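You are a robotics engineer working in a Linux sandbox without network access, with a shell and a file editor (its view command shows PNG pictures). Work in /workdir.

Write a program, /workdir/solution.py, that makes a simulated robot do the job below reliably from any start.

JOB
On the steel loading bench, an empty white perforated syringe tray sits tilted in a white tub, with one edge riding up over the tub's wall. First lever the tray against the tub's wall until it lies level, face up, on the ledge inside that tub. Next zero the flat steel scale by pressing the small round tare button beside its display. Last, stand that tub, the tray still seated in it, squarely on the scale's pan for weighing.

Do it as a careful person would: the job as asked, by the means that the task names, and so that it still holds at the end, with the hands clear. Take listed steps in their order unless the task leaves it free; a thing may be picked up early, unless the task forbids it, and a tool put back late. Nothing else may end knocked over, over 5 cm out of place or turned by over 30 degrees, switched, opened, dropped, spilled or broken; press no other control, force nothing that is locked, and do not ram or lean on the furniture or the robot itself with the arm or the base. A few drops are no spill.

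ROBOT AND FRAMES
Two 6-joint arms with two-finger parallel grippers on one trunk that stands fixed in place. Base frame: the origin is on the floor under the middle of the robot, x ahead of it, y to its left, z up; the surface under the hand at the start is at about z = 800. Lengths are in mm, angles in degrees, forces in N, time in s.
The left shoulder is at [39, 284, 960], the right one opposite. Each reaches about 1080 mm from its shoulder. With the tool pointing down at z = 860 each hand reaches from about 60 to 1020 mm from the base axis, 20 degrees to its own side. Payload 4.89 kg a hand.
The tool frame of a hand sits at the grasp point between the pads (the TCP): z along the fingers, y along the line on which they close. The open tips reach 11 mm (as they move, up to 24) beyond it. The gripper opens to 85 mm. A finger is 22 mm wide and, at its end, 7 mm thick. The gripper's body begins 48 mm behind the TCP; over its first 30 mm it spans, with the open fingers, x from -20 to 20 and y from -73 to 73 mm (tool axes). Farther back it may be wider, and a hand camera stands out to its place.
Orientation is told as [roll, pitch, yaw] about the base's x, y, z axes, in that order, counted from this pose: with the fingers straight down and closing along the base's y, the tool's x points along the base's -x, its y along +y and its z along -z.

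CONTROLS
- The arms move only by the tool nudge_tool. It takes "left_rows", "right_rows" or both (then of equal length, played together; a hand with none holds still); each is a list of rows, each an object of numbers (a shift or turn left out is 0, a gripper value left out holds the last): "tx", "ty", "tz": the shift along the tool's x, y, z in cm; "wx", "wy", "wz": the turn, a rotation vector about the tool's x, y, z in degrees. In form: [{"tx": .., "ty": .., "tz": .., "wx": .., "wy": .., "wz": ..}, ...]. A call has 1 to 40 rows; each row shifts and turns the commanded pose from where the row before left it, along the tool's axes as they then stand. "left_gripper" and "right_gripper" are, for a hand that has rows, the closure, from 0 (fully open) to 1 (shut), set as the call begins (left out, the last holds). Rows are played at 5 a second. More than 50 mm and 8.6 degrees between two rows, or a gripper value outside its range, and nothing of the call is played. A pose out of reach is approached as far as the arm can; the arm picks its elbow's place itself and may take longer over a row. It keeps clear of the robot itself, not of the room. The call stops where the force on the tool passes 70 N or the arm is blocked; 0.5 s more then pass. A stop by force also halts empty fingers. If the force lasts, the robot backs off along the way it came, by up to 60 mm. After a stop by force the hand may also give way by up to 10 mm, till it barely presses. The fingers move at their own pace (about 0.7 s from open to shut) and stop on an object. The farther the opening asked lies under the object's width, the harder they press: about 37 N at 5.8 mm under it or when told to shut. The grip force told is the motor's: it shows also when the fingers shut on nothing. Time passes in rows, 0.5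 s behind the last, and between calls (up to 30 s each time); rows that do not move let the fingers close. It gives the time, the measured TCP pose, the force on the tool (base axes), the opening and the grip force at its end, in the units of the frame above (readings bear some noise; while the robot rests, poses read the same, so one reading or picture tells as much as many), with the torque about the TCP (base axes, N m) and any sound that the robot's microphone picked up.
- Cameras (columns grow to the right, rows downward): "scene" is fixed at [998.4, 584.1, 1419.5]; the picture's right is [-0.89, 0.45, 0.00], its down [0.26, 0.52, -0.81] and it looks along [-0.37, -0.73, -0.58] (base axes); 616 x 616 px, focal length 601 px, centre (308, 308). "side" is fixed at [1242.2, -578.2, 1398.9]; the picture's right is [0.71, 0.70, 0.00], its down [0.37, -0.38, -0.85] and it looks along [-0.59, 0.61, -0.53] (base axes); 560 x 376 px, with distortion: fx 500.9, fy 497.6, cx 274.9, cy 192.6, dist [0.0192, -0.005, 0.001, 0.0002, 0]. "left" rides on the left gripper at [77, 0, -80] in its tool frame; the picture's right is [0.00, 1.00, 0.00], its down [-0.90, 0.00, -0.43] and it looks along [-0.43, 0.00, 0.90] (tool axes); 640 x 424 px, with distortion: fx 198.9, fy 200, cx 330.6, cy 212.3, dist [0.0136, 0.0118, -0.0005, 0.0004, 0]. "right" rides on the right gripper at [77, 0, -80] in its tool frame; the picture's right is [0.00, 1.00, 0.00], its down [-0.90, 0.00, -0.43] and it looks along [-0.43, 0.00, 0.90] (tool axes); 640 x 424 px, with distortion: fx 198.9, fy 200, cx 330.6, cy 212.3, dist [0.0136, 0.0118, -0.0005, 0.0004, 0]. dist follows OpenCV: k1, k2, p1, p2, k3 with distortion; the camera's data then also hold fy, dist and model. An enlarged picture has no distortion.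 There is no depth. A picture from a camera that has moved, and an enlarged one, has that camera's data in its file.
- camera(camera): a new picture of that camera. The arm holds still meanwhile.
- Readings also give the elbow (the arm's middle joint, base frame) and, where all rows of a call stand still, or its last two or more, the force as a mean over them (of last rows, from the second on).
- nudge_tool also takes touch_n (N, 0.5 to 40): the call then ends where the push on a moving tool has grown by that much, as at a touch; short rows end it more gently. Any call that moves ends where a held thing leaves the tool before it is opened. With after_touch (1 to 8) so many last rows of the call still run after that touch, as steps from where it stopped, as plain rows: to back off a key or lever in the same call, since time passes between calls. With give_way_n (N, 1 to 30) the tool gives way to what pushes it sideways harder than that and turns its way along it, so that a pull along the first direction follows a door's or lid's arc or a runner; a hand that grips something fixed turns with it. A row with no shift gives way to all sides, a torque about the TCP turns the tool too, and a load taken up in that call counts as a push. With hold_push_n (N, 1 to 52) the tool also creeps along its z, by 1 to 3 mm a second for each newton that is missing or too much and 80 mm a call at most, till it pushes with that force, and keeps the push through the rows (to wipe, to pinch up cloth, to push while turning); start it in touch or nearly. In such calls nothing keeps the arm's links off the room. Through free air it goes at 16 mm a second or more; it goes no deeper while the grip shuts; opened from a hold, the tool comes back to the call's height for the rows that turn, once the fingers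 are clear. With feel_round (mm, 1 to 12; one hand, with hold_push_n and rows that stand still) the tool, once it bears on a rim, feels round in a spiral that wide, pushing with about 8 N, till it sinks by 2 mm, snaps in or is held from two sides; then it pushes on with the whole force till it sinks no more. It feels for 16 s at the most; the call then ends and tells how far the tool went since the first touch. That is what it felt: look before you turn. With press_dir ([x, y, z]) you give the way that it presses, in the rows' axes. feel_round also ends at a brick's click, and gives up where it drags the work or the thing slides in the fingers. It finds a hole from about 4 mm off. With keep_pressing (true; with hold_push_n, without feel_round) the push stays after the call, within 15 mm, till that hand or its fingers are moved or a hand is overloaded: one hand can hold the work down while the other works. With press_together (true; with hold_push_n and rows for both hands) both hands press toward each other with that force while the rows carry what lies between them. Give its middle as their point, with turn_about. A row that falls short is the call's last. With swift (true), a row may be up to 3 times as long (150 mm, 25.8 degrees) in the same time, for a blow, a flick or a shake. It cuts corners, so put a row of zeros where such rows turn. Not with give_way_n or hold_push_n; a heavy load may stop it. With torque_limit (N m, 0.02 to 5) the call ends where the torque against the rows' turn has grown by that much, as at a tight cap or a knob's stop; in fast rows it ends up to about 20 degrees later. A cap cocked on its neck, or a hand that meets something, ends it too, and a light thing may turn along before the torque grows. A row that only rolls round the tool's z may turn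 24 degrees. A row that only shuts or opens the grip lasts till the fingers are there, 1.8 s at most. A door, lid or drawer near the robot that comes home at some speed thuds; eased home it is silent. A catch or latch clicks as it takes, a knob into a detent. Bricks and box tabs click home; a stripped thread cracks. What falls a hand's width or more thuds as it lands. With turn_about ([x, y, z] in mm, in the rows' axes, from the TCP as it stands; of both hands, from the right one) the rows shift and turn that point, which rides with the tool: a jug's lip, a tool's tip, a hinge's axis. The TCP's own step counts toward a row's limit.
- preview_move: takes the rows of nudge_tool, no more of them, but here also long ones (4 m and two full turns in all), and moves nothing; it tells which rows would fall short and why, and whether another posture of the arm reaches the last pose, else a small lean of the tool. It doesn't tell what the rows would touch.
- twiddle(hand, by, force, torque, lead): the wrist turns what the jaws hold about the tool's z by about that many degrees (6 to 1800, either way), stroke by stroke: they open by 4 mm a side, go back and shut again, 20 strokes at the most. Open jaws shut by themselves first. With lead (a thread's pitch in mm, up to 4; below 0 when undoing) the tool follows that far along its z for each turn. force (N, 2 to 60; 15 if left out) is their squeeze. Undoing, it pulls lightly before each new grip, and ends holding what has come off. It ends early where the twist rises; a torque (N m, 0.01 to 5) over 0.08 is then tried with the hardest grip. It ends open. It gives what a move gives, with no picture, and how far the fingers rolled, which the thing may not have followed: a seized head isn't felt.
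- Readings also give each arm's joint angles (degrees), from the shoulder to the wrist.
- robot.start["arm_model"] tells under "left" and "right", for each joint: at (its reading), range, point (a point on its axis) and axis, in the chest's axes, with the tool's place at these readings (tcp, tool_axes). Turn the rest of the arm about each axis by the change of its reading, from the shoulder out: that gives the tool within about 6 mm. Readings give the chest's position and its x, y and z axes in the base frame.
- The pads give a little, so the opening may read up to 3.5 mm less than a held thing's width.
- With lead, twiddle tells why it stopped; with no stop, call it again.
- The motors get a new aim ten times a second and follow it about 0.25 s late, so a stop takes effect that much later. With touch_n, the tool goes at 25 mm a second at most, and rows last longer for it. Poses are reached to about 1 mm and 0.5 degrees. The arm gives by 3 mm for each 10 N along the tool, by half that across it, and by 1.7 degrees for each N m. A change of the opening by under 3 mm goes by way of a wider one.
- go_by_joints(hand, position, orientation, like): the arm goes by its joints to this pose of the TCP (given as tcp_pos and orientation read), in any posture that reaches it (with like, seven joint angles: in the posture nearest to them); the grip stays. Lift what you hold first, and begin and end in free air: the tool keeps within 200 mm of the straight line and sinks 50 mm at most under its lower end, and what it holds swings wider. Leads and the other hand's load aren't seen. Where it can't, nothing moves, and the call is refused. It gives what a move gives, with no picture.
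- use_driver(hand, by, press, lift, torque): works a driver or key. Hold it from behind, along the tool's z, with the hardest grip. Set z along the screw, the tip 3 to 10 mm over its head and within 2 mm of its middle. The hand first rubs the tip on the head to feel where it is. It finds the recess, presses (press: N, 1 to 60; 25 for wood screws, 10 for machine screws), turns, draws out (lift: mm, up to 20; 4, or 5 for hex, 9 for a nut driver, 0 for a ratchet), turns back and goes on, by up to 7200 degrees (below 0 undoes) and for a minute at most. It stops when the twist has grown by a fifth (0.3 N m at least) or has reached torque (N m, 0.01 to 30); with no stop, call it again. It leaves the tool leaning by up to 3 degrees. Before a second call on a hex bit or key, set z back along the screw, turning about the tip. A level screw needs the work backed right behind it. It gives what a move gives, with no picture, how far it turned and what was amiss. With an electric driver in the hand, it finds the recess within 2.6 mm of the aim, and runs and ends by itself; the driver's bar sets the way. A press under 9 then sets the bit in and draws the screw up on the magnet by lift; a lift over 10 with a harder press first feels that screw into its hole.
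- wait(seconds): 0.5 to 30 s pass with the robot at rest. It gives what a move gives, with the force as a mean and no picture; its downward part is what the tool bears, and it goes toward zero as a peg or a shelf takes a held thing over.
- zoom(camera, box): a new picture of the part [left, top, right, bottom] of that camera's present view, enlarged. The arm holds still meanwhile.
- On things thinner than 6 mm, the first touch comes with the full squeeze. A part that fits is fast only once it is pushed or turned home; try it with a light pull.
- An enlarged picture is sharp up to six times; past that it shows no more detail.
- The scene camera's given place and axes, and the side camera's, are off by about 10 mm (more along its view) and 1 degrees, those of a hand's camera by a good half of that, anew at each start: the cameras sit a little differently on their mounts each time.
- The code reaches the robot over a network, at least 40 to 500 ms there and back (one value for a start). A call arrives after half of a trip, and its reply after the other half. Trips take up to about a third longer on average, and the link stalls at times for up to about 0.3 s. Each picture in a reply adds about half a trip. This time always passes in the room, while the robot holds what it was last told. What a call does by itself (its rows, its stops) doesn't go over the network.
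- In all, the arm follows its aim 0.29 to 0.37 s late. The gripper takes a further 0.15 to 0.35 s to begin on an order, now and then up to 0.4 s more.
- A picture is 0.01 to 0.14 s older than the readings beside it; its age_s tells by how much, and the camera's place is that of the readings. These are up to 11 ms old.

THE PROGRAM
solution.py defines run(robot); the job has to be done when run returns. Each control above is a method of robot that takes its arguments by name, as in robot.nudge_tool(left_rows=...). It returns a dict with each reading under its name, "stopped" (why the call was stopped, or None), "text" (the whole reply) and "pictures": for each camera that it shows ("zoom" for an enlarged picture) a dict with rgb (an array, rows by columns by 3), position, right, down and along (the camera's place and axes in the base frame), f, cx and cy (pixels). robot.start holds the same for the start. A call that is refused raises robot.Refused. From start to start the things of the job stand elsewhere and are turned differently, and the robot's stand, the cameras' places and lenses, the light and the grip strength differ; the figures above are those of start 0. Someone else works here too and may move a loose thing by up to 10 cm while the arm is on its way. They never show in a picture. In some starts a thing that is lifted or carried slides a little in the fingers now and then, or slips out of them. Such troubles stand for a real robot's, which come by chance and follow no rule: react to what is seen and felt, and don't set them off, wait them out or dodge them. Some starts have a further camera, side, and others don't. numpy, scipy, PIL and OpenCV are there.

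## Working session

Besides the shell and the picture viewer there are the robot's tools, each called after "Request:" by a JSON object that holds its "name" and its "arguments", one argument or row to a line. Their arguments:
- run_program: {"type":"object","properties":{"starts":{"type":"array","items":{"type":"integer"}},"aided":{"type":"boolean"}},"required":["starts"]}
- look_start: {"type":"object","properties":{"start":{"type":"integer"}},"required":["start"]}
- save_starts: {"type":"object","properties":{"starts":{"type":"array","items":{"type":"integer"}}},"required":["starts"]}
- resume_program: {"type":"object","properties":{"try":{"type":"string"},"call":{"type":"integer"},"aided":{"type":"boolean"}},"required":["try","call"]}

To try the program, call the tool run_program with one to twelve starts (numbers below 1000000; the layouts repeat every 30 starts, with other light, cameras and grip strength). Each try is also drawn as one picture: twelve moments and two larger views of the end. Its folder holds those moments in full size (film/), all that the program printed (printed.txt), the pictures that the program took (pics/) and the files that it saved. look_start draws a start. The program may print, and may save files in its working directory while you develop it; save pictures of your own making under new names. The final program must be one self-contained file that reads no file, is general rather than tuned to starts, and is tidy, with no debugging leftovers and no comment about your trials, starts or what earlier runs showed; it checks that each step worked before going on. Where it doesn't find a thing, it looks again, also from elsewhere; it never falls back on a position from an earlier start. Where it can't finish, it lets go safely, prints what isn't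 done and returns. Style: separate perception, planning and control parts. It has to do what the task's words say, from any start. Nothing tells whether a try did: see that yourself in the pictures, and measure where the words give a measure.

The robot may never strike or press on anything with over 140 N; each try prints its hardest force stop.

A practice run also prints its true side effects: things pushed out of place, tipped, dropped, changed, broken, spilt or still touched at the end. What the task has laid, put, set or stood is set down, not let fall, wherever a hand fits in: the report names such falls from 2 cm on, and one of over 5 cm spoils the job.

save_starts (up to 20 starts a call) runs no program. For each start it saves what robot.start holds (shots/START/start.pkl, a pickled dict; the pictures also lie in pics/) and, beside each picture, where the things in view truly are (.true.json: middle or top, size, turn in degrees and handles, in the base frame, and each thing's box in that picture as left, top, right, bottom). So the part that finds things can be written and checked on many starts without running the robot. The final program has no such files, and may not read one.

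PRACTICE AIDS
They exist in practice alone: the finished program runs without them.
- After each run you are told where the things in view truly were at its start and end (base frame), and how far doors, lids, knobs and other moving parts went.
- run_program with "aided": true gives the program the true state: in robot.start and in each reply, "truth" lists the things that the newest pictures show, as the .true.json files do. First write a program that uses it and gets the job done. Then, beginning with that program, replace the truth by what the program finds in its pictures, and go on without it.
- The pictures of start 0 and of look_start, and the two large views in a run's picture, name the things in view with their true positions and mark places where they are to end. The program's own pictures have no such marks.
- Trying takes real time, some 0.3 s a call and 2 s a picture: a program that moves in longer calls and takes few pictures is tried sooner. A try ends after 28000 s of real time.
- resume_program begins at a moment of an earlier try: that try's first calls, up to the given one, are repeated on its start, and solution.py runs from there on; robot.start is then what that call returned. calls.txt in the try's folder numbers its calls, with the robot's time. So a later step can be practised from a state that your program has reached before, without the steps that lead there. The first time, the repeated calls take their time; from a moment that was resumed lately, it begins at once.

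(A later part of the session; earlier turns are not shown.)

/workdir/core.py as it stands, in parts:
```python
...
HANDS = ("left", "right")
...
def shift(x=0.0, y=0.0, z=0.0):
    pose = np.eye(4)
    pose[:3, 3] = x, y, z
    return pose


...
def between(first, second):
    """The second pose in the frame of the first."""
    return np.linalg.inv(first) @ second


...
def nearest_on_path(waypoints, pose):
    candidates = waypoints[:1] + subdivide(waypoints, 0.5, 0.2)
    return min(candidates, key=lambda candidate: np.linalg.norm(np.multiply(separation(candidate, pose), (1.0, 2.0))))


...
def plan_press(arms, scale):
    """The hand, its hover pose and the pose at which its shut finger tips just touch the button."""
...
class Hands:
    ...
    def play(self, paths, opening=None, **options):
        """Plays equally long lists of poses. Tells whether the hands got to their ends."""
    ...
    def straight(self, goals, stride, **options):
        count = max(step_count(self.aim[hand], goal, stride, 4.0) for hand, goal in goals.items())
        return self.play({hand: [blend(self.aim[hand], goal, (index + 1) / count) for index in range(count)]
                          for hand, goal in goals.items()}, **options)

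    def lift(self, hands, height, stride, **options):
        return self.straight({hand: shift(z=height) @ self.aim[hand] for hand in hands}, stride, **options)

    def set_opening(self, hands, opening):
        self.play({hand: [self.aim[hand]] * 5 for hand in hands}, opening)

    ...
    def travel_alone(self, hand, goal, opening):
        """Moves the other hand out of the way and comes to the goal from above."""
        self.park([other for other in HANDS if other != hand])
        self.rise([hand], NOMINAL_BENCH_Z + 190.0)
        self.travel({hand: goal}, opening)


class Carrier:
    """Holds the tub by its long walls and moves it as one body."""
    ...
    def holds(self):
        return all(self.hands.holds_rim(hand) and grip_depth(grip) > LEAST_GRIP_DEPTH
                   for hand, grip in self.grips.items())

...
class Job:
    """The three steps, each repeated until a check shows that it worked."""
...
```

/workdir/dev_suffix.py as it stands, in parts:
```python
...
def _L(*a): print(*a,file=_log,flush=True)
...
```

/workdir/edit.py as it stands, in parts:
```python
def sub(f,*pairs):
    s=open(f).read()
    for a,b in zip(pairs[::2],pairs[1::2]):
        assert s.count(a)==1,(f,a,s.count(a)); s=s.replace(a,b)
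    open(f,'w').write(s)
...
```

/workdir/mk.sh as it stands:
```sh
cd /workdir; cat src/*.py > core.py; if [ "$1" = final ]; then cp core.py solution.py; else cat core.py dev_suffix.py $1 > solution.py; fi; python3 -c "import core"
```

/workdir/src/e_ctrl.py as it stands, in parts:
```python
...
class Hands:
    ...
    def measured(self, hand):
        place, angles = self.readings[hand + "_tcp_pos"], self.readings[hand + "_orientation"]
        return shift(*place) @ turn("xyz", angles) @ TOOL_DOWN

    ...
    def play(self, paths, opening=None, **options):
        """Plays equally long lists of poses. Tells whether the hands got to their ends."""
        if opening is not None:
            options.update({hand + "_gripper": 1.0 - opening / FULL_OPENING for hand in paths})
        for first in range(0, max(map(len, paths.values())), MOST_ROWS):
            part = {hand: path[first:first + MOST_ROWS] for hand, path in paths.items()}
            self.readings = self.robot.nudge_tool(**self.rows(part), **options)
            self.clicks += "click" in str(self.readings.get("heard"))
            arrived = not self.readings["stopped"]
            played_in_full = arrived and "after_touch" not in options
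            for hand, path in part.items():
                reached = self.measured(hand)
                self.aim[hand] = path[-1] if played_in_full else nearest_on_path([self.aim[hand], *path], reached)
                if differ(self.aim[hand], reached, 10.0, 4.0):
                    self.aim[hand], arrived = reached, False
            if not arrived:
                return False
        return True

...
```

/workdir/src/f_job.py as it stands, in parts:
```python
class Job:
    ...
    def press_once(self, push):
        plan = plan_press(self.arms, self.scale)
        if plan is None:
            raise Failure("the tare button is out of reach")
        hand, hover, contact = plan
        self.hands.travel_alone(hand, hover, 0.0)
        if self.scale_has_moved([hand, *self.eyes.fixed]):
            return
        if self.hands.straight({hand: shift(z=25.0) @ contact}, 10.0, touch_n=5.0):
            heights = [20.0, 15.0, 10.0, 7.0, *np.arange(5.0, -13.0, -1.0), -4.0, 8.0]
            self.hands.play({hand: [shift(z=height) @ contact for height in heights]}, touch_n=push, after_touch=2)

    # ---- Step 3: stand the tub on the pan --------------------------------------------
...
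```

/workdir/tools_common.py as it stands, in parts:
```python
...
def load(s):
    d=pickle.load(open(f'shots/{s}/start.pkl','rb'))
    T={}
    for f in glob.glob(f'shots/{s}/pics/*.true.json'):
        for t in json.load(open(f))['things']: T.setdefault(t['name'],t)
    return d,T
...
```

View /workdir/runs/019_start192/film.png

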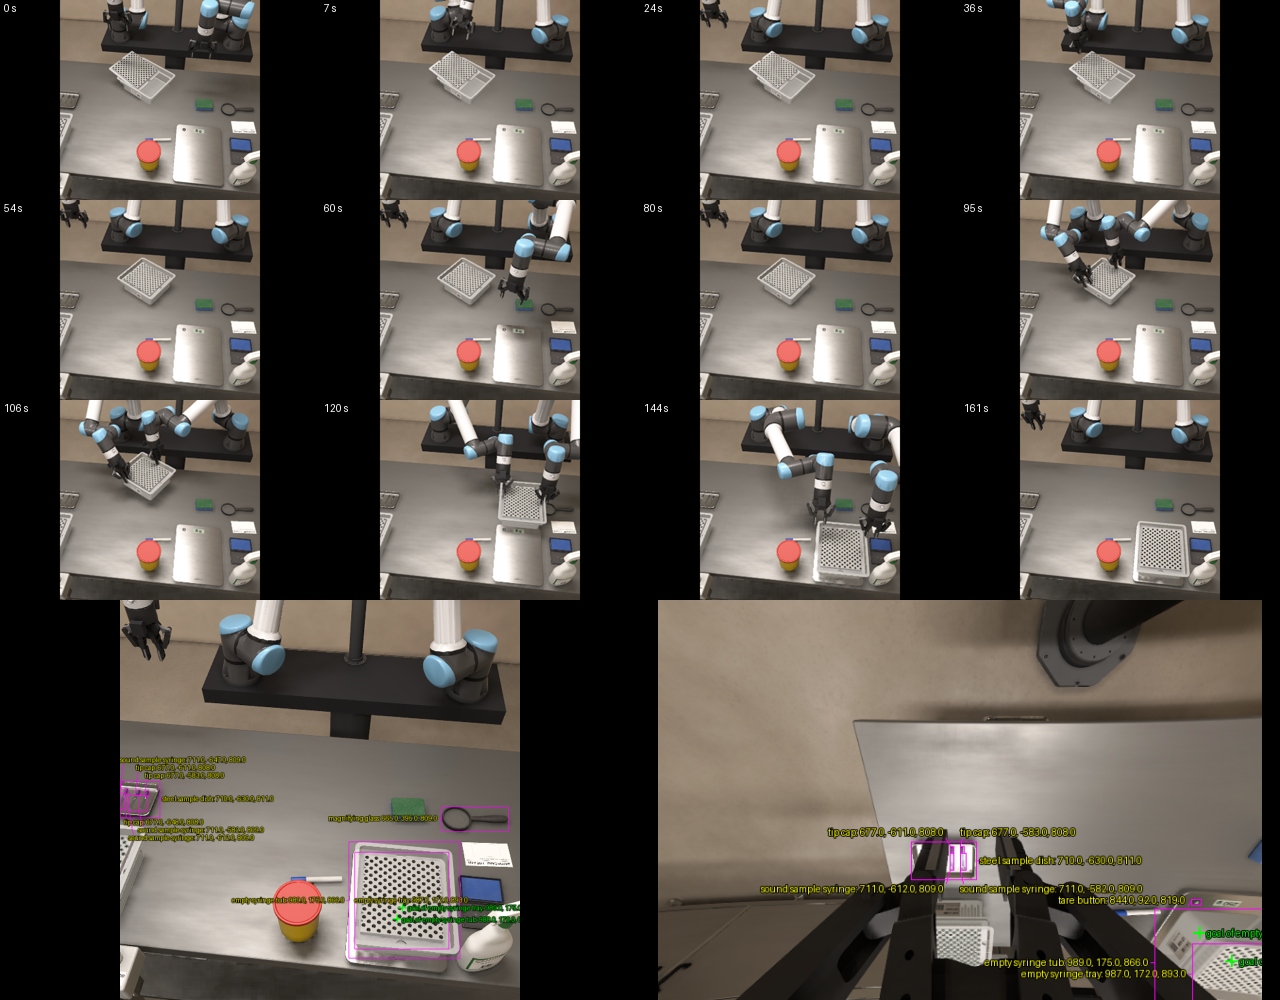

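```bash
cd /workdir && ls runs/019_start192 runs/019_start192/pics | head -100; cut -c1-200 runs/019_start192/calls.txt | head -90; grep -l "tare button slides" -r runs 2>/dev/null | head; cat dev_suffix.py; cat summ.py; cat mont.py
```

```text
runs/019_start192:
calls.txt
film
film.png
pics
printed.txt
solution.py

runs/019_start192/pics:
000_left.json
000_left.png
000_right.json
000_right.png
000_scene.json
000_scene.png
000_side.json
000_side.png
001_scene.json
001_scene.png
005_zoom.json
005_zoom.png
006_zoom.json
006_zoom.png
007_zoom.json
007_zoom.png
011_zoom.json
011_zoom.png
014_zoom.json
014_zoom.png
018_zoom.json
018_zoom.png
021_zoom.json
021_zoom.png
023_zoom.json
023_zoom.png
026_zoom.json
026_zoom.png
032_zoom.json
032_zoom.png
035_scene.json
035_scene.png
038_zoom.json
038_zoom.png
040_zoom.json
040_zoom.png
047_zoom.json
047_zoom.png
048_zoom.json
048_zoom.png
052_zoom.json
052_zoom.png
056_zoom.json
056_zoom.png
065_zoom.json
065_zoom.png
069_zoom.json
069_zoom.png
072_zoom.json
072_zoom.png
076_zoom.json
076_zoom.png
080_zoom.json
080_zoom.png
081_zoom.json
081_zoom.png
084_zoom.json
084_zoom.png
088_zoom.json
088_zoom.png
101_zoom.json
101_zoom.png
103_zoom.json
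103_zoom.png
1 0.1 s camera
2 4.1 s nudge_tool
3 6.7 s nudge_tool
4 7.0 s zoom
5 7.6 s zoom
6 8.3 s zoom
7 11.8 s nudge_tool
8 16.5 s nudge_tool
9 16.7 s zoom
10 19.0 s nudge_tool
11 19.2 s zoom
12 24.1 s nudge_tool
13 26.8 s nudge_tool
14 27.0 s zoom
15 29.3 s nudge_tool
16 29.5 s zoom
17 32.4 s nudge_tool
18 32.7 s zoom
19 35.6 s nudge_tool
20 35.9 s zoom
21 38.9 s nudge_tool
22 46.4 s nudge_tool
23 47.9 s nudge_tool
24 50.4 s nudge_tool
25 50.6 s zoom
26 54.1 s nudge_tool
27 54.3 s camera
28 59.5 s nudge_tool
29 59.8 s zoom
30 61.9 s nudge_tool
31 62.2 s zoom
32 66.0 s nudge_tool
33 71.4 s nudge_tool
34 73.5 s nudge_tool
35 75.2 s nudge_tool
36 75.5 s zoom
37 75.9 s zoom
38 80.2 s nudge_tool
39 83.3 s nudge_tool
40 83.6 s zoom
41 87.2 s nudge_tool
42 91.7 s nudge_tool
43 92.0 s zoom
44 95.2 s nudge_tool
45 97.7 s nudge_tool
46 100.5 s nudge_tool
47 103.0 s nudge_tool
48 103.2 s preview_move
49 105.1 s nudge_tool
50 105.4 s zoom
51 105.9 s preview_move
52 109.2 s nudge_tool
53 109.5 s zoom
54 110.0 s preview_move
55 111.3 s nudge_tool
56 111.6 s zoom
57 112.1 s preview_move
58 115.6 s nudge_tool
59 115.8 s zoom
60 116.4 s preview_move
61 119.7 s nudge_tool
62 120.0 s zoom
63 120.5 s zoom
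64 121.1 s preview_move
65 124.4 s nudge_tool
66 124.7 s zoom
67 125.3 s preview_move
68 128.6 s nudge_tool
69 128.8 s zoom
70 131.5 s nudge_tool
71 134.4 s nudge_tool
72 136.9 s nudge_tool
73 138.6 s nudge_tool
74 140.9 s nudge_tool
75 142.9 s nudge_tool
76 144.2 s nudge_tool
77 149.1 s nudge_tool
78 153.2 s nudge_tool
79 153.5 s zoom
80 155.9 s nudge_tool
81 156.2 s zoom
82 160.8 s nudge_tool


# ---------------- DEV LOGGING ----------------
import time as _time
_log=open('log.txt','w')
def _L(*a): print(*a,file=_log,flush=True)
def _f(x):
    if isinstance(x,Sighting): return 'S(%s,%d,%s)'%(x.view.camera,x.count,_f(x.pose))
    if isinstance(x,np.ndarray) and x.shape==(4,4): return '[%.1f %.1f %.1f y%.1f t%.1f]'%(*x[:3,3],yaw_of(x),tilt_of(x))
    if isinstance(x,np.ndarray): return str(np.round(x,1).tolist())
    if isinstance(x,dict): return '{'+', '.join('%s:%s'%(k,_f(v)) for k,v in x.items())+'}'
    if isinstance(x,(tuple,list)): return '('+', '.join(map(_f,x[:4]))+('..' if len(x)>4 else '')+')'
    if isinstance(x,(float,np.floating)): return '%.2f'%x
    if isinstance(x,(str,int,bool,np.bool_)) or x is None: return str(x)
    return '_'
def _wrap(owner,name,args=False):
    g=owner.get(name) if isinstance(owner,dict) else getattr(owner,name,None)
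    if g is None: return
    def w(*a,**k):
        r=g(*a,**k); _L('  >',name,' '.join(_f(x) for x in a if isinstance(x,(str,list))) if args else '','=',_f(r)); return r
    if isinstance(owner,dict): owner[name]=w
    else: setattr(owner,name,w)
for _n in ('sight_tray','glance_at_scale'): _wrap(Eyes,_n,True)
for _n in ('search_tilted_tray','calibrate_on_tray'): _wrap(Eyes,_n)
for _n in ('calibrate','plan_carry','plan_drag','display_reads_zero','spot_scale'): _wrap(globals(),_n)
for _n in ('seat_tray','tare_scale','weigh_tub','press_once','carry_once','lever_once','drag_once','tub_stands_at','tray_has_moved','scale_has_moved'): _wrap(Job,_n)
_wrap(Carrier,'allow_for_slide')
class _Spy:
    def __init__(s,r): s.r=r; s.start=r.start; s.Refused=r.Refused; s.n=0; s.T={}
    def __getattr__(s,name):
        g=getattr(s.r,name)
        def w(**k):
            r=g(**k); s.n+=1
            if 'clock' in r:
                hs=[h for h in HANDS if h+'_rows' in k] or HANDS
                extra={a:b for a,b in r.items() if not a.startswith(('stopped','left_','right_','chest','left joints','right joints')) and a not in('text','clock','truth','pictures','stopped')}
                _L(s.n,name[:5],r['clock'],{a:(len(b) if isinstance(b,list) else round(b,2)) for a,b in k.items()},*['| %s %s F%s T%s g%s/%s'%(r[h+'_tcp_pos'],r[h+'_orientation'],r[h+'_wrist_force'],r[h+'_torque'],r[h+'_finger_gap'],r[h+'_grip_force']) for h in hs],'STOP '+r['stopped'].replace('stopped in ','').replace('the force on the tool changed by as much as was asked','touch').split('; the commanded')[0] if r['stopped'] else '','EXTRA '+str(extra) if extra else '')
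            else:
                _L(s.n,name,k.get('camera',''),k.get('box',''),r['text'][:200] if name=='preview_move' else '')
            for t in r.get('truth') or []:
                v=(t.get('centre',t.get('top')),t.get('yaw'),t.get('tilt')); o=s.T.get(t['name']); s.T[t['name']]=v
                if t['name'] in('empty syringe tray','empty syringe tub','kitchen scale pan'):
                    if o!=v: _L('   TRUE',t['name'][-4:],*v)
                elif o and v[0] and 'seat' not in t['name'] and 'syringe' not in t['name'] and 'cap' not in t['name'] and np.linalg.norm(np.subtract(o[0],v[0]))>2.5: _L('   OTHER',t['name'],o,v)
            return r
        return w
_run=run
def run(robot):
    t=_time.process_time()
    _run(_Spy(robot))
    _L('cpu',_time.process_time()-t)
import sys,glob,re
for d in sorted(glob.glob('runs/%s_*'%sys.argv[1]),key=lambda d:int(d.split('start')[1])):
    L=open(d+'/log.txt').read().split('\n'); out=[]; n=0
    for l in L:
        m=re.match(r'(\d+) ',l)
        if m: n=int(m.group(1))
        if 'TRUE  tub' in l:
            v=[int(float(x)) for x in re.findall(r'-?[\d.]+',l)]
            if not out or max(abs(a-b) for a,b in zip(v[:3],last))>2: out.append('%d:'%n+','.join(map(str,v))); last=v
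        if 'TRUE  pan' in l and n>2: out.append('%d:PAN'%n+l[12:])
        if 'allow_for_slide  = True' in l: out.append('SLID')
        if 'has_moved' in l and 'True' in l: out.append('%d:'%n+l.split()[1].upper())
        if 'fall short' in l: out.append(l[:150])
        if 'calibrate  = None' in l: out.append('CALFAIL')
        if 'reads_zero' in l and 'True' not in l: out.append(l.strip())
        if 'glance_at_scale' in l and 'None' in l: out.append('%d:noscale'%n)
        if 'OTHER' in l: out.append('%d:'%n+l.strip())
        if 'STOP' in l: out.append('%d:STOP'%n+l.split('STOP')[1][:70].rstrip())
        if 'heard' in l: out.append('%d:'%n+re.search(r"'heard': '([^']*)'",l).group(1))
        if re.match(r'  > \w+_once',l): out.append(l.split()[1][:5].upper())
    print(d[5:],' | '.join(out),open(d+'/printed.txt').read()[-300:])
import sys,cv2,numpy as np
out=sys.argv[1]; cols=int(sys.argv[2]); w=int(sys.argv[3]); fs=sys.argv[4:]
ims=[cv2.imread(f) for f in fs]
h=max(int(i.shape[0]*w/max(i.shape[1],i.shape[0])) for i in ims)
T=[]
for i,f in zip(ims,fs):
    s=min(w/i.shape[1],h/i.shape[0]); j=cv2.resize(i,None,fx=s,fy=s,interpolation=cv2.INTER_AREA)[:h,:w]
    t=np.zeros((h,w,3),np.uint8); t[:j.shape[0],:j.shape[1]]=j; cv2.putText(t,f.replace('runs/','').replace('pics/','')[-34:-4],(4,14),0,.45,(0,255,255),1); T.append(t)
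while len(T)%cols: T.append(np.zeros_like(T[0]))
cv2.imwrite(out,np.vstack([np.hstack(T[i:i+cols]) for i in range(0,len(T),cols)]))
```

```bash
cd /workdir && P=runs/019_start192/pics; python3 mont.py tmp/m_disp019.png 3 520 $P/038_zoom.png $P/047_zoom.png $P/048_zoom.png $P/081_zoom.png $P/101_zoom.png $P/103_zoom.png
```

```text
(no output)
```

View /workdir/tmp/m_disp019.png

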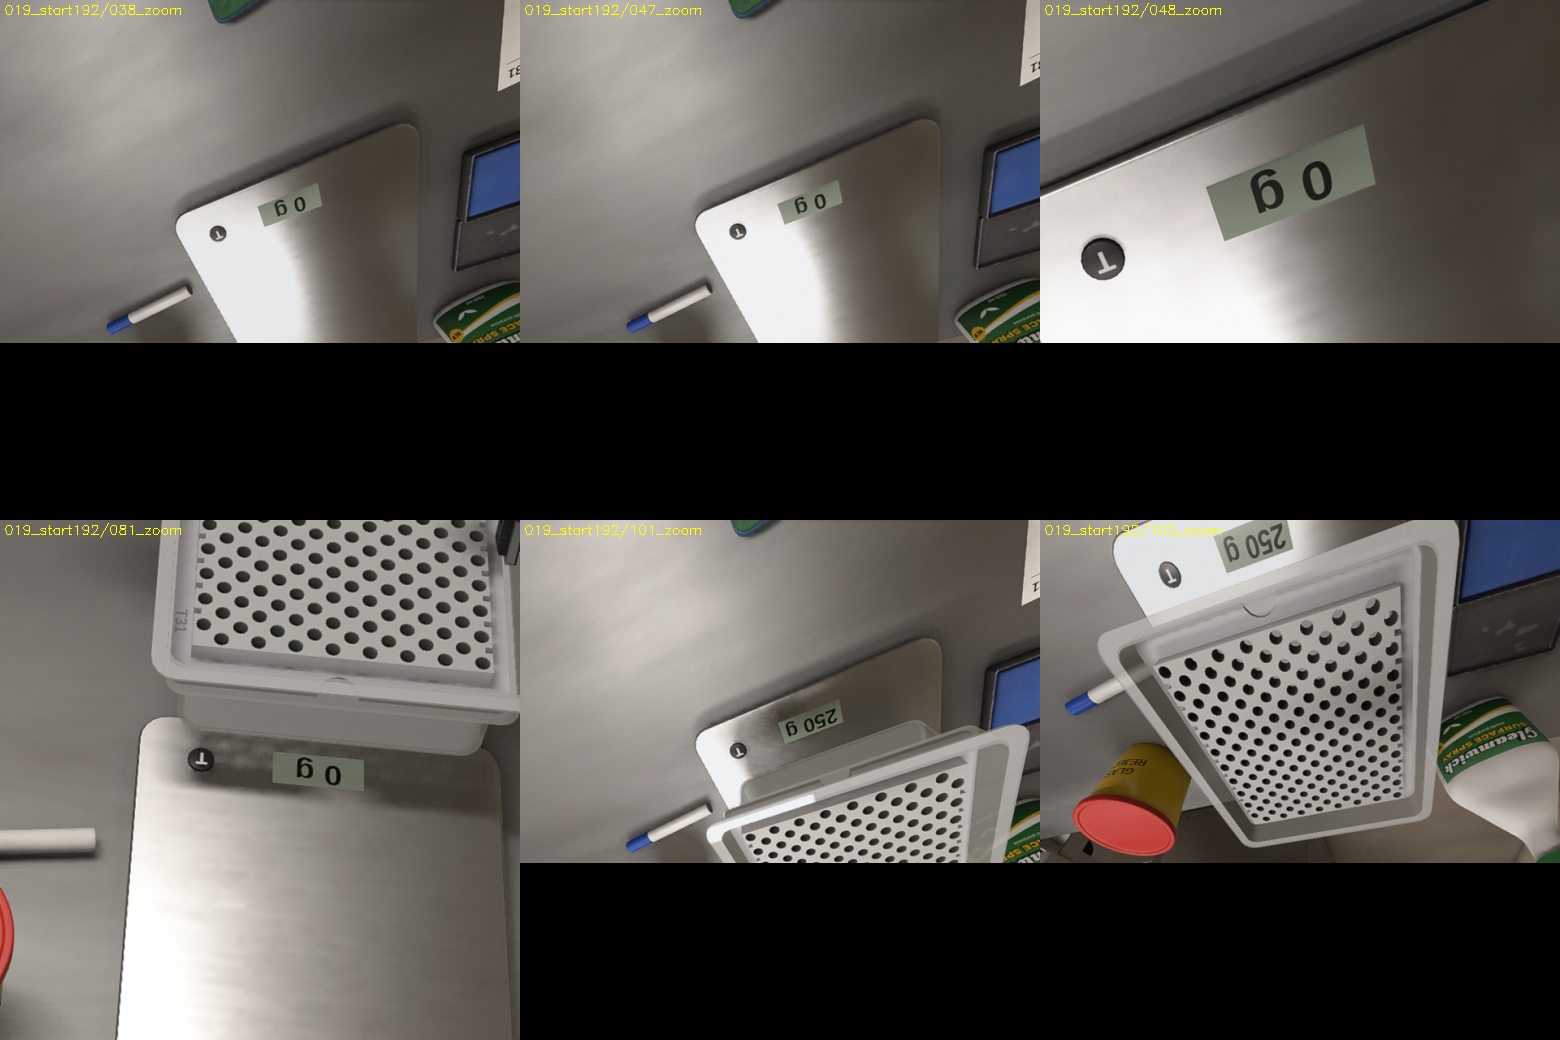

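```bash
cd /workdir && ls runs | tr '\n' ' '; echo; cat x_sc.py | head -60; grep -n "click" -r runs/00*/printed.txt runs/00*/log.txt 2>/dev/null | cut -c1-420 | head -12; echo; grep -n -B2 -A2 "click" runs/018_start21/log.txt | cut -c1-400
```

```text
003_start14 003_start25 004_start1 005_start1 006_start1 007_start12 008_start12 009_start12 010_start12 011_start12 011_start3 012_start12 013_start0 013_start12 013_start2 013_start3 014_start10 014_start11 014_start4 014_start5 014_start6 014_start7 014_start8 014_start9 015_start2 016_start1 016_start13 016_start14 016_start15 016_start16 016_start17 016_start18 016_start19 016_start20 017_start6 018_start21 018_start22 018_start23 018_start24 018_start25 018_start26 018_start27 018_start28 018_start29 019_start130 019_start161 019_start192 019_start223 019_start254 019_start285 
def run(robot):
    import pickle
    job=Job(_Spy(robot)); e=job.eyes; h=job.hands
    e.calibrate_on_tray(); sc,hand=e.locate_scale(); V=[]
    mid=apply(sc,(DISPLAY_MIDDLE+BUTTON_TOP)/2)
    for hand,swing,slant in [('left',0,0),('left',0,25),('left',0,50),('left',-70,45),('right',70,45),('right',0,25)]:
        if e.aim_hand(hand,mid,swing,slant,280.): V.append(e.close_up(hand,mid,110))
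    h.park()
    V+=[e.close_up(c,mid,110) for c in e.fixed]
    pickle.dump([v.__dict__ for v in V],open('V.pkl','wb'))
runs/007_start12/log.txt:51:28 nudge 56.9 {'left_rows': 17, 'touch_n': 8.0, 'after_touch': 3} | [842.8, 93.6, 867.6] [0.2, 0.0, -22.5] F[0.0, 0.3, 0.7] T[0.05, 0.0, -0.03] g0.0/20.7  EXTRA {'a touch in row 15; it went on from row 16': '', 'heard': 'click'}
runs/007_start12/log.txt:63:35 nudge 71.6 {'left_rows': 17, 'touch_n': 8.0, 'after_touch': 3} | [841.0, 93.5, 866.9] [0.2, 0.2, -22.5] F[0.3, 0.2, 0.0] T[0.0, -0.01, 0.02] g0.1/17.2  EXTRA {'a touch in row 15; it went on from row 16': '', 'heard': 'click'}
runs/007_start12/log.txt:75:42 nudge 85.7 {'left_rows': 17, 'touch_n': 8.0, 'after_touch': 3} | [841.8, 93.2, 867.1] [0.0, 0.1, -22.6] F[-0.9, 0.3, -0.5] T[-0.02, 0.02, -0.02] g0.0/21.6  EXTRA {'a touch in row 15; it went on from row 16': '', 'heard': 'click'}
runs/007_start12/log.txt:87:49 nudge 99.9 {'left_rows': 17, 'touch_n': 8.0, 'after_touch': 3} | [843.9, 94.1, 866.8] [0.0, 0.1, -22.6] F[-0.8, -0.2, 0.1] T[-0.02, 0.04, -0.01] g0.1/23.2  EXTRA {'heard': 'click'}

57-  > scale_has_moved  = False
58-32 nudge 63.9 {'left_rows': 7, 'touch_n': 5.0} | [810.0, 42.9, 869.0] [0.1, 0.0, -26.8] F[-0.2, 0.1, -0.2] T[0.01, -0.01, -0.02] g0.1/33.8  
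59:33 nudge 69.2 {'left_rows': 24, 'touch_n': 8.0, 'after_touch': 2} | [809.9, 42.3, 862.6] [0.1, 0.0, -26.8] F[-0.5, -0.2, -0.2] T[0.01, -0.01, -0.02] g0.1/34.0  EXTRA {'a touch in row 17; it went on from row 23': '', 'heard': 'click'}
60-  > press_once  = None
61-34 nudge 71.2 {'left_rows': 6} | [810.5, 43.6, 988.5] [0.0, 0.0, -26.8] F[-0.9, 0.2, 0.1] T[-0.01, 0.0, 0.01] g0.1/34.0  
```

```bash
cd /workdir && cat > x_press.py <<'EOF'
def press_once(self, push):
    plan = plan_press(self.arms, self.scale)
    hand, hover, contact = plan
    self.hands.travel_alone(hand, hover, 0.0)
    self.hands.straight({hand: shift(z=25.0) @ contact}, 10.0, touch_n=5.0)
    heights = [20.0, 15.0, 10.0, 7.0, *np.arange(5.0, -13.0, -1.0)]
    self.hands.play({hand: [shift(z=height) @ contact for height in heights]}, touch_n=push)
    r=self.hands.readings
    print('held', r[hand+'_tcp_pos'], r[hand+'_wrist_force'], r.get('heard'), r['stopped'], [t for t in r.get('truth') or [] if 'tare' in t['name']])
    self.hands.lift([hand], 20.0, 5.0)
    r=self.hands.readings
    print('up', r[hand+'_tcp_pos'], r[hand+'_wrist_force'], r.get('heard'), [t for t in r.get('truth') or [] if 'tare' in t['name']])
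Job.press_once=press_once
EOF
sh mk.sh x_press.py
```

```text
(no output)
```

Request:
{"name": "run_program", "arguments": {
  "starts": [12],
  "aided": true
}}

```text
start 12: the program ran to its end; ended at 143 s after 85 calls; force stops 0; side effects: none; picture: runs/020_start12/film.png
truly, at the start (base frame, mm): empty syringe tray middle [500.0, -230.0, 900.0], turned 58.0 degrees; seat of tub A438 top [547.0, -154.0, 866.0], turned 58.0 degrees; tare button middle [844.0, 92.0, 819.0], slid to -0.0 (shut 0.0, open 2.0); empty syringe tub middle [547.0, -154.0, 848.0], turned 58.0 degrees; kitchen scale pan top [988.0, 170.0, 818.0], turned -90.0 degrees; sponge middle [660.0, 200.0, 816.0]; magnifying glass middle [665.0, 395.0, 809.0], turned -85.0 degrees; batch card middle [780.0, 420.0, 800.0], turned -86.0 degrees
truly, at the end (base frame, mm): empty syringe tray middle [988.0, 171.0, 893.0], turned 0.0 degrees; seat of tub A438 top [990.0, 171.0, 884.0], turned 0.0 degrees; tare button middle [844.0, 92.0, 819.0], slid to -0.0 (shut 0.0, open 2.0); empty syringe tub middle [990.0, 171.0, 866.0], turned 0.0 degrees; kitchen scale pan top [988.0, 170.0, 818.0], turned -90.0 degrees; tip cap middle [677.0, -584.0, 808.0], turned -87.0 degrees; tip cap middle [677.0, -611.0, 808.0], turned -92.0 degrees; sound sample syringe middle [711.0, -582.0, 809.0], turned -87.0 degrees; sound sample syringe middle [711.0, -612.0, 809.0], turned -92.0 degrees; steel sample dish middle [710.0, -630.0, 811.0], turned -90.0 degrees; sound sample syringe middle [711.0, -647.0, 809.0], turned -88.0 degrees; magnifying glass middle [665.0, 395.0, 809.0], turned -85.0 degrees
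truly, parts that move: tare button slides from 0 (shut) to 2 (open) mm: -0 at the start, -0 to 1.5 on the way, -0 at the end; spray bottle trigger turns from 0 (shut) to 20 (open) degrees: -0 at the start, -0 to -0 on the way, -0 at the end
held [843.8, 92.9, 842.6] [-0.2, -0.2, 2.2] click stopped in row 18 (left hand): the force on the tool changed by as much as was asked; the commanded pose now lies on the row's line, as far along as the tool got [{'name': 'tare button', 'centre': [844.0, 92.0, 818.0], 'handles': [[844.0, 92.0, 819.0]], 'moves': 'slides', 'axis': [0.0, 0.0, -1.0], 'now': 1.5, 'shut_open': [0.0, 2.0]}]
up [843.4, 92.9, 861.6] [-0.3, 0.1, 0.3] None [{'name': 'tare button', 'centre': [844.0, 92.0, 819.0], 'handles': [[844.0, 92.0, 821.0]], 'moves': 'slides', 'axis': [0.0, 0.0, -1.0], 'now': -0.0, 'shut_open': [0.0, 2.0]}]
The tray is seated, the scale is zeroed and the tub stands on its pan.
```

```bash
cd /workdir && cat edit.py tools_common.py lg.sh; ls shots | tr '\n' ' '
python3 - <<'EOF'
from edit import *
sub('src/f_job.py','''            heights = [20.0, 15.0, 10.0, 7.0, *np.arange(5.0, -13.0, -1.0), -4.0, 8.0]
            self.hands.play({hand: [shift(z=height) @ contact for height in heights]}, touch_n=push, after_touch=2)
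''','''            heights = [20.0, 15.0, 10.0, 7.0, *np.arange(5.0, -13.0, -1.0)]
            self.hands.play({hand: [shift(z=height) @ contact for height in heights]}, touch_n=push)
        self.hands.straight({hand: hover}, 15.0)
''')
sub('src/e_ctrl.py','''            arrived = not self.readings["stopped"]
            played_in_full = arrived and "after_touch" not in options
            for hand, path in part.items():
                reached = self.measured(hand)
                self.aim[hand] = path[-1] if played_in_full else nearest_on_path([self.aim[hand], *path], reached)
''','''            stopped = bool(self.readings["stopped"])
            arrived = not stopped
            for hand, path in part.items():
                reached = self.measured(hand)
                self.aim[hand] = nearest_on_path([self.aim[hand], *path], reached) if stopped else path[-1]
''')
EOF
grep -n "after_touch" src/*.py; sed -n 66,130p runs/020_start12/log.txt | cut -c1-260
```

```text
def sub(f,*pairs):
    s=open(f).read()
    for a,b in zip(pairs[::2],pairs[1::2]):
        assert s.count(a)==1,(f,a,s.count(a)); s=s.replace(a,b)
    open(f,'w').write(s)
def cut(f,a,b,new):
    s=open(f).read(); i=s.index(a); j=s.index(b,i) if b else len(s)
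    open(f,'w').write(s[:i]+new+s[j:])
import pickle, json, glob, os, numpy as np, cv2
def load(s):
    d=pickle.load(open(f'shots/{s}/start.pkl','rb'))
    T={}
    for f in glob.glob(f'shots/{s}/pics/*.true.json'):
        for t in json.load(open(f))['things']: T.setdefault(t['name'],t)
    return d,T
def picfile(run,n):
    calls=[int(l.split()[0]) for l in open(f'runs/{run}/calls.txt') if l.split()[3] in('camera','zoom')]
    fs=sorted(f for f in glob.glob(f'runs/{run}/pics/*.png') if '/000_' not in f)
    return fs[len(fs)-len(calls)+calls.index(n)]
def pic(run,n):
    f=picfile(run,n)
    p=json.load(open(f[:-4]+'.json')); p['rgb']=cv2.imread(f)[:,:,::-1].copy(); return p
sed 's/ T\[[^]]*\]//g; s/_rows//g; s/_gripper/G/g; s/, / /g; s/[{}'"'"']//g' runs/$1/log.txt | cut -c1-${2:-230}
0 1 10 11 12 13 14 15 16 17 18 19 2 20 21 22 23 24 25 26 27 28 29 3 4 5 6 7 8 9 39 nudge 73.8 {'right_rows': 11, 'right_gripper': 0.0} | [492.9, -182.6, 1074.9] [0.0, -23.4, 28.3] F[-0.2, -0.3, 0.6] T[0.01, -0.01, -0.02] g85.1/0.0  
40 zoom right [154, 0, 503, 248] 
  > sight_tray right = S(right,155,[545.9 -156.0 884.0 y-121.7 t0.1])
  > plan_carry  = ([545.8 -155.8 799.0 y58.3 t0.1], {left:[0.0 115.3 100.4 y180.0 t166.0], right:[-45.0 -115.3 100.5 y180.0 t145.0]})
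41 nudge 77.0 {'right_rows': 11} | [419.4, -560.6, 1131.9] [0.0, -0.2, -0.1] F[0.4, 0.0, 0.1] T[0.01, -0.02, -0.02] g85.1/0.1  
42 nudge 81.3 {'left_rows': 18, 'right_rows': 18, 'left_gripper': 0.62, 'right_gripper': 0.62} | [442.6, -104.1, 950.8] [0.1, -14.0, 58.3] F[0.1, -1.4, 0.6] T[-0.02, -0.03, -0.01] g32.2/0.0 | [606.3, -273.8, 947.2] [0.3, -35.0, 58.0] F[-0.2, 0.1, -0.8] T[-0.03
43 zoom left [0, 0, 423, 329] 
  > sight_tray left = S(left,140,[544.7 -156.1 884.7 y58.2 t0.1])
  > tray_has_moved  = False
44 nudge 84.3 {'left_rows': 10, 'right_rows': 10, 'touch_n': 5.0} | [447.6, -94.7, 914.0] [0.1, -14.0, 58.3] F[-0.6, 0.1, 0.3] T[0.04, -0.01, -0.01] g32.2/0.0 | [617.9, -253.8, 915.1] [0.3, -35.0, 58.0] F[0.5, 0.1, 0.4] T[0.03, -0.02, 0.01] g32.0/0.0  
45 nudge 86.5 {'left_rows': 5, 'right_rows': 5, 'left_gripper': 0.8, 'right_gripper': 0.8} | [447.6, -94.7, 913.7] [0.1, -14.0, 58.3] F[0.3, -0.4, -1.3] T[0.02, -0.02, -0.01] g16.9/0.1 | [618.0, -253.8, 915.1] [0.3, -35.0, 57.9] F[-0.2, -0.1, -0.6] T[0.01, -0.
46 nudge 88.9 {'left_rows': 8, 'right_rows': 8, 'touch_n': 5.0} | [448.2, -95.2, 900.8] [0.1, -14.0, 58.3] F[-0.3, -0.7, 0.4] T[-0.01, -0.01, 0.02] g16.9/0.1 | [618.4, -254.0, 903.5] [0.4, -35.0, 57.9] F[-1.3, -0.6, 2.0] T[0.01, 0.04, 0.01] g16.7/0.0 STOP row 
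   TRUE tray [546.0, -157.0, 875.0] 58.0 0
47 nudge 91.0 {'left_rows': 5, 'right_rows': 5, 'left_gripper': 1.0, 'right_gripper': 1.0} | [447.8, -94.9, 900.9] [-0.1, -14.0, 58.2] F[-2.6, 1.6, -0.1] T[-0.05, -0.12, -0.03] g11.9/28.7 | [619.1, -254.6, 903.5] [0.3, -35.0, 58.0] F[3.8, -1.3, 1.8] T[-0.05, 0
   TRUE tray [546.0, -156.0, 875.0] 58.0 0
   TRUE  tub [546.0, -154.0, 848.0] 58.0 0
48 preview_move   every row is in reach
49 nudge 92.8 {'left_rows': 5, 'right_rows': 5} | [446.6, -94.4, 943.5] [0.1, -14.0, 58.0] F[-2.8, 2.0, -1.8] T[-0.13, -0.04, -0.13] g11.9/28.7 | [617.7, -253.8, 944.8] [0.4, -35.1, 57.8] F[3.6, -2.1, -1.3] T[0.08, 0.07, 0.0] g12.2/28.8  
   TRUE tray [544.0, -156.0, 917.0] 58.0 1
   TRUE  tub [544.0, -153.0, 890.0] 58.0 1
50 zoom left [0, 0, 539, 381] 
  > sight_tray left = S(left,104,[543.0 -155.7 926.0 y57.9 t0.5])
  > allow_for_slide  = True
51 preview_move   every row is in reach
52 nudge 94.2 {'left_rows': 2, 'right_rows': 2} | [449.4, -94.9, 947.2] [-0.4, -14.1, 58.5] F[-4.3, 2.7, -1.2] T[-0.01, -0.02, -0.08] g11.9/28.8 | [621.4, -253.5, 950.4] [-0.2, -35.2, 58.5] F[3.6, -2.5, -0.6] T[0.05, 0.14, -0.08] g12.2/28.9  
   TRUE tray [547.0, -156.0, 921.0] 58.0 0
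   TRUE  tub [548.0, -153.0, 894.0] 58.0 0
53 zoom left [0, 0, 545, 374] 
  > sight_tray left = S(left,104,[546.2 -155.5 930.8 y58.3 t0.0])
  > allow_for_slide  = False
54 preview_move   every row is in reach
55 nudge 97.7 {'left_rows': 12, 'right_rows': 12} | [535.1, 41.4, 950.0] [-0.6, -14.0, 39.2] F[-2.3, 1.7, -2.5] T[-0.02, 0.06, -0.15] g11.9/29.2 | [645.1, -165.4, 949.6] [-0.2, -35.0, 39.2] F[1.7, -2.2, 0.4] T[0.28, 0.12, -0.07] g12.2/28.7  
   TRUE tray [607.0, -49.0, 921.0] 39.0 0
   TRUE  tub [609.0, -47.0, 894.0] 39.0 0
56 zoom left [0, 0, 517, 370] 
  > sight_tray left = S(left,108,[606.3 -48.5 930.1 y39.0 t0.2])
  > allow_for_slide  = False
57 preview_move   every row is in reach
58 nudge 101.1 {'left_rows': 12, 'right_rows': 12} | [630.4, 169.1, 949.8] [-0.8, -14.2, 19.7] F[-1.4, 1.9, 0.1] T[-0.25, 0.02, -0.11] g11.9/28.4 | [665.1, -62.3, 950.5] [-0.1, -35.0, 19.7] F[0.7, -1.7, -2.8] T[0.02, 0.06, -0.07] g12.2/29.0  
   TRUE tray [668.0, 60.0, 921.0] 20.0 0
   TRUE  tub [670.0, 61.0, 894.0] 20.0 0
59 zoom left [0, 0, 527, 370] 
  > sight_tray left = S(left,107,[667.3 60.5 930.3 y19.6 t0.4])
  > allow_for_slide  = False
60 preview_move   every row is in reach
61 nudge 104.5 {'left_rows': 12, 'right_rows': 12} | [729.6, 284.4, 949.4] [-0.7, -14.1, 0.2] F[-0.7, 3.1, -0.8] T[-0.15, -0.07, -0.15] g11.9/29.1 | [684.8, 54.5, 950.6] [-0.2, -35.0, 0.2] F[0.8, -2.9, -1.3] T[0.09, 0.11, -0.16] g12.2/28.5  
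   TRUE tray [729.0, 169.0, 921.0] 0.0 1
   TRUE  tub [731.0, 169.0, 894.0] 0.0 1
62 zoom left [0, 0, 537, 371] 
  > sight_tray left = S(left,107,[727.9 169.1 929.9 y180.0 t0.6])
  > allow_for_slide  = False
63 zoom scene [245, 336, 448, 533] 
  > spot_scale  = [989.0 166.4 817.5 y-2.0 t0.0]
  > glance_at_scale (scene, side) = [987.4 171.9 817.5 y0.3 t0.0]
  > scale_has_moved  = False
64 preview_move   every row is in reach
   TRUE tray [729.0, 169.0, 921.0] 0.0 0
   TRUE  tub [731.0, 169.0, 894.0] 0.0 0
65 nudge 108.3 {'left_rows': 12, 'right_rows': 12} | [859.2, 282.8, 948.5] [-0.8, -13.9, 0.3] F[-1.5, -0.4, 0.0] T[-0.25, 0.08, -0.16] g11.9/29.1 | [814.3, 53.0, 951.0] [-0.3, -35.1, 0.4] F[1.8, 2.3, -2.1] T[0.12, 0.0, -0.14] g12.2/28.8  
   TRUE tray [858.0, 167.0, 920.0] 0.0 1
   TRUE  tub [860.0, 167.0, 893.0] 0.0 1
66 zoom left [0, 0, 550, 372] 
  > sight_tray left = S(left,107,[857.0 167.5 929.7 y-0.0 t0.9])
  > allow_for_slide  = True
67 preview_move   every row is in reach
```

```bash
cd /workdir && python3 - <<'EOF'
from tools_common import *
ids={}
for s in range(30):
    d,T=load(s); ids[tuple(int(round(v)) for v in T['empty syringe tub']['centre'][:2])]=s
open('x_ids.py','w').write('''
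_IDS=%r
def _layout(robot):
    c=[t for t in robot.start['truth'] if t['name']=='empty syringe tub'][0]['centre']
    return _IDS[min(_IDS,key=lambda k:abs(k[0]-c[0])+abs(k[1]-c[1]))]
'''%ids)
print(ids)
EOF
cat > x_fault.py <<'EOF'
# (hands that lose hold, x of the tub in the scale's frame from which on it happens)
_FAULTS={12:(HANDS,-350),10:(HANDS,-262),13:(HANDS,-150),14:(['left'],-999),15:(['right'],-20),11:(HANDS,-20),16:(['right'],-262)}
_run2=run
def run(robot):
    who,x=_FAULTS[_layout(robot)]; state={'done':False}
    move=Carrier.move; init=Job.__init__
    def jinit(self,r): init(self,r); state['job']=self
    Job.__init__=jinit
    def bad(self,goal):
        ok=move(self,goal)
        if ok and not state['done'] and between(state['job'].scale,goal)[0,3]>x:
            state['done']=True; _L('FAULT',who)
            self.hands.set_opening(who,22.0)
            if len(who)==2: self.hands.set_opening(who,0.0)
            return self.holds()
        return ok
    Carrier.move=bad
    _run2(robot)
EOF
sed -i 's/cat core.py dev_suffix.py \$1/cat core.py dev_suffix.py "$@"/' mk.sh; sh mk.sh x_ids.py x_fault.py; sed -i "s/        if 'fall short' in l/        if l.startswith('FAULT'): out.append(l)\n        if 'fall short' in l/" summ.py
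```

```text
{(653, -193): 0, (598, -249): 1, (537, -215): 2, (536, -229): 3, (639, -176): 4, (544, -163): 5, (698, -346): 6, (495, -314): 7, (428, -307): 8, (521, -113): 9, (457, -132): 10, (576, -59): 11, (547, -154): 12, (505, -213): 13, (651, -264): 14, (498, -209): 15, (522, -99): 16, (501, -287): 17, (535, -236): 18, (632, -261): 19, (555, -65): 20, (475, -300): 21, (510, -220): 22, (595, -291): 23, (498, -277): 24, (714, -133): 25, (572, -197): 26, (475, -141): 27, (496, -252): 28, (506, -209): 29}
```

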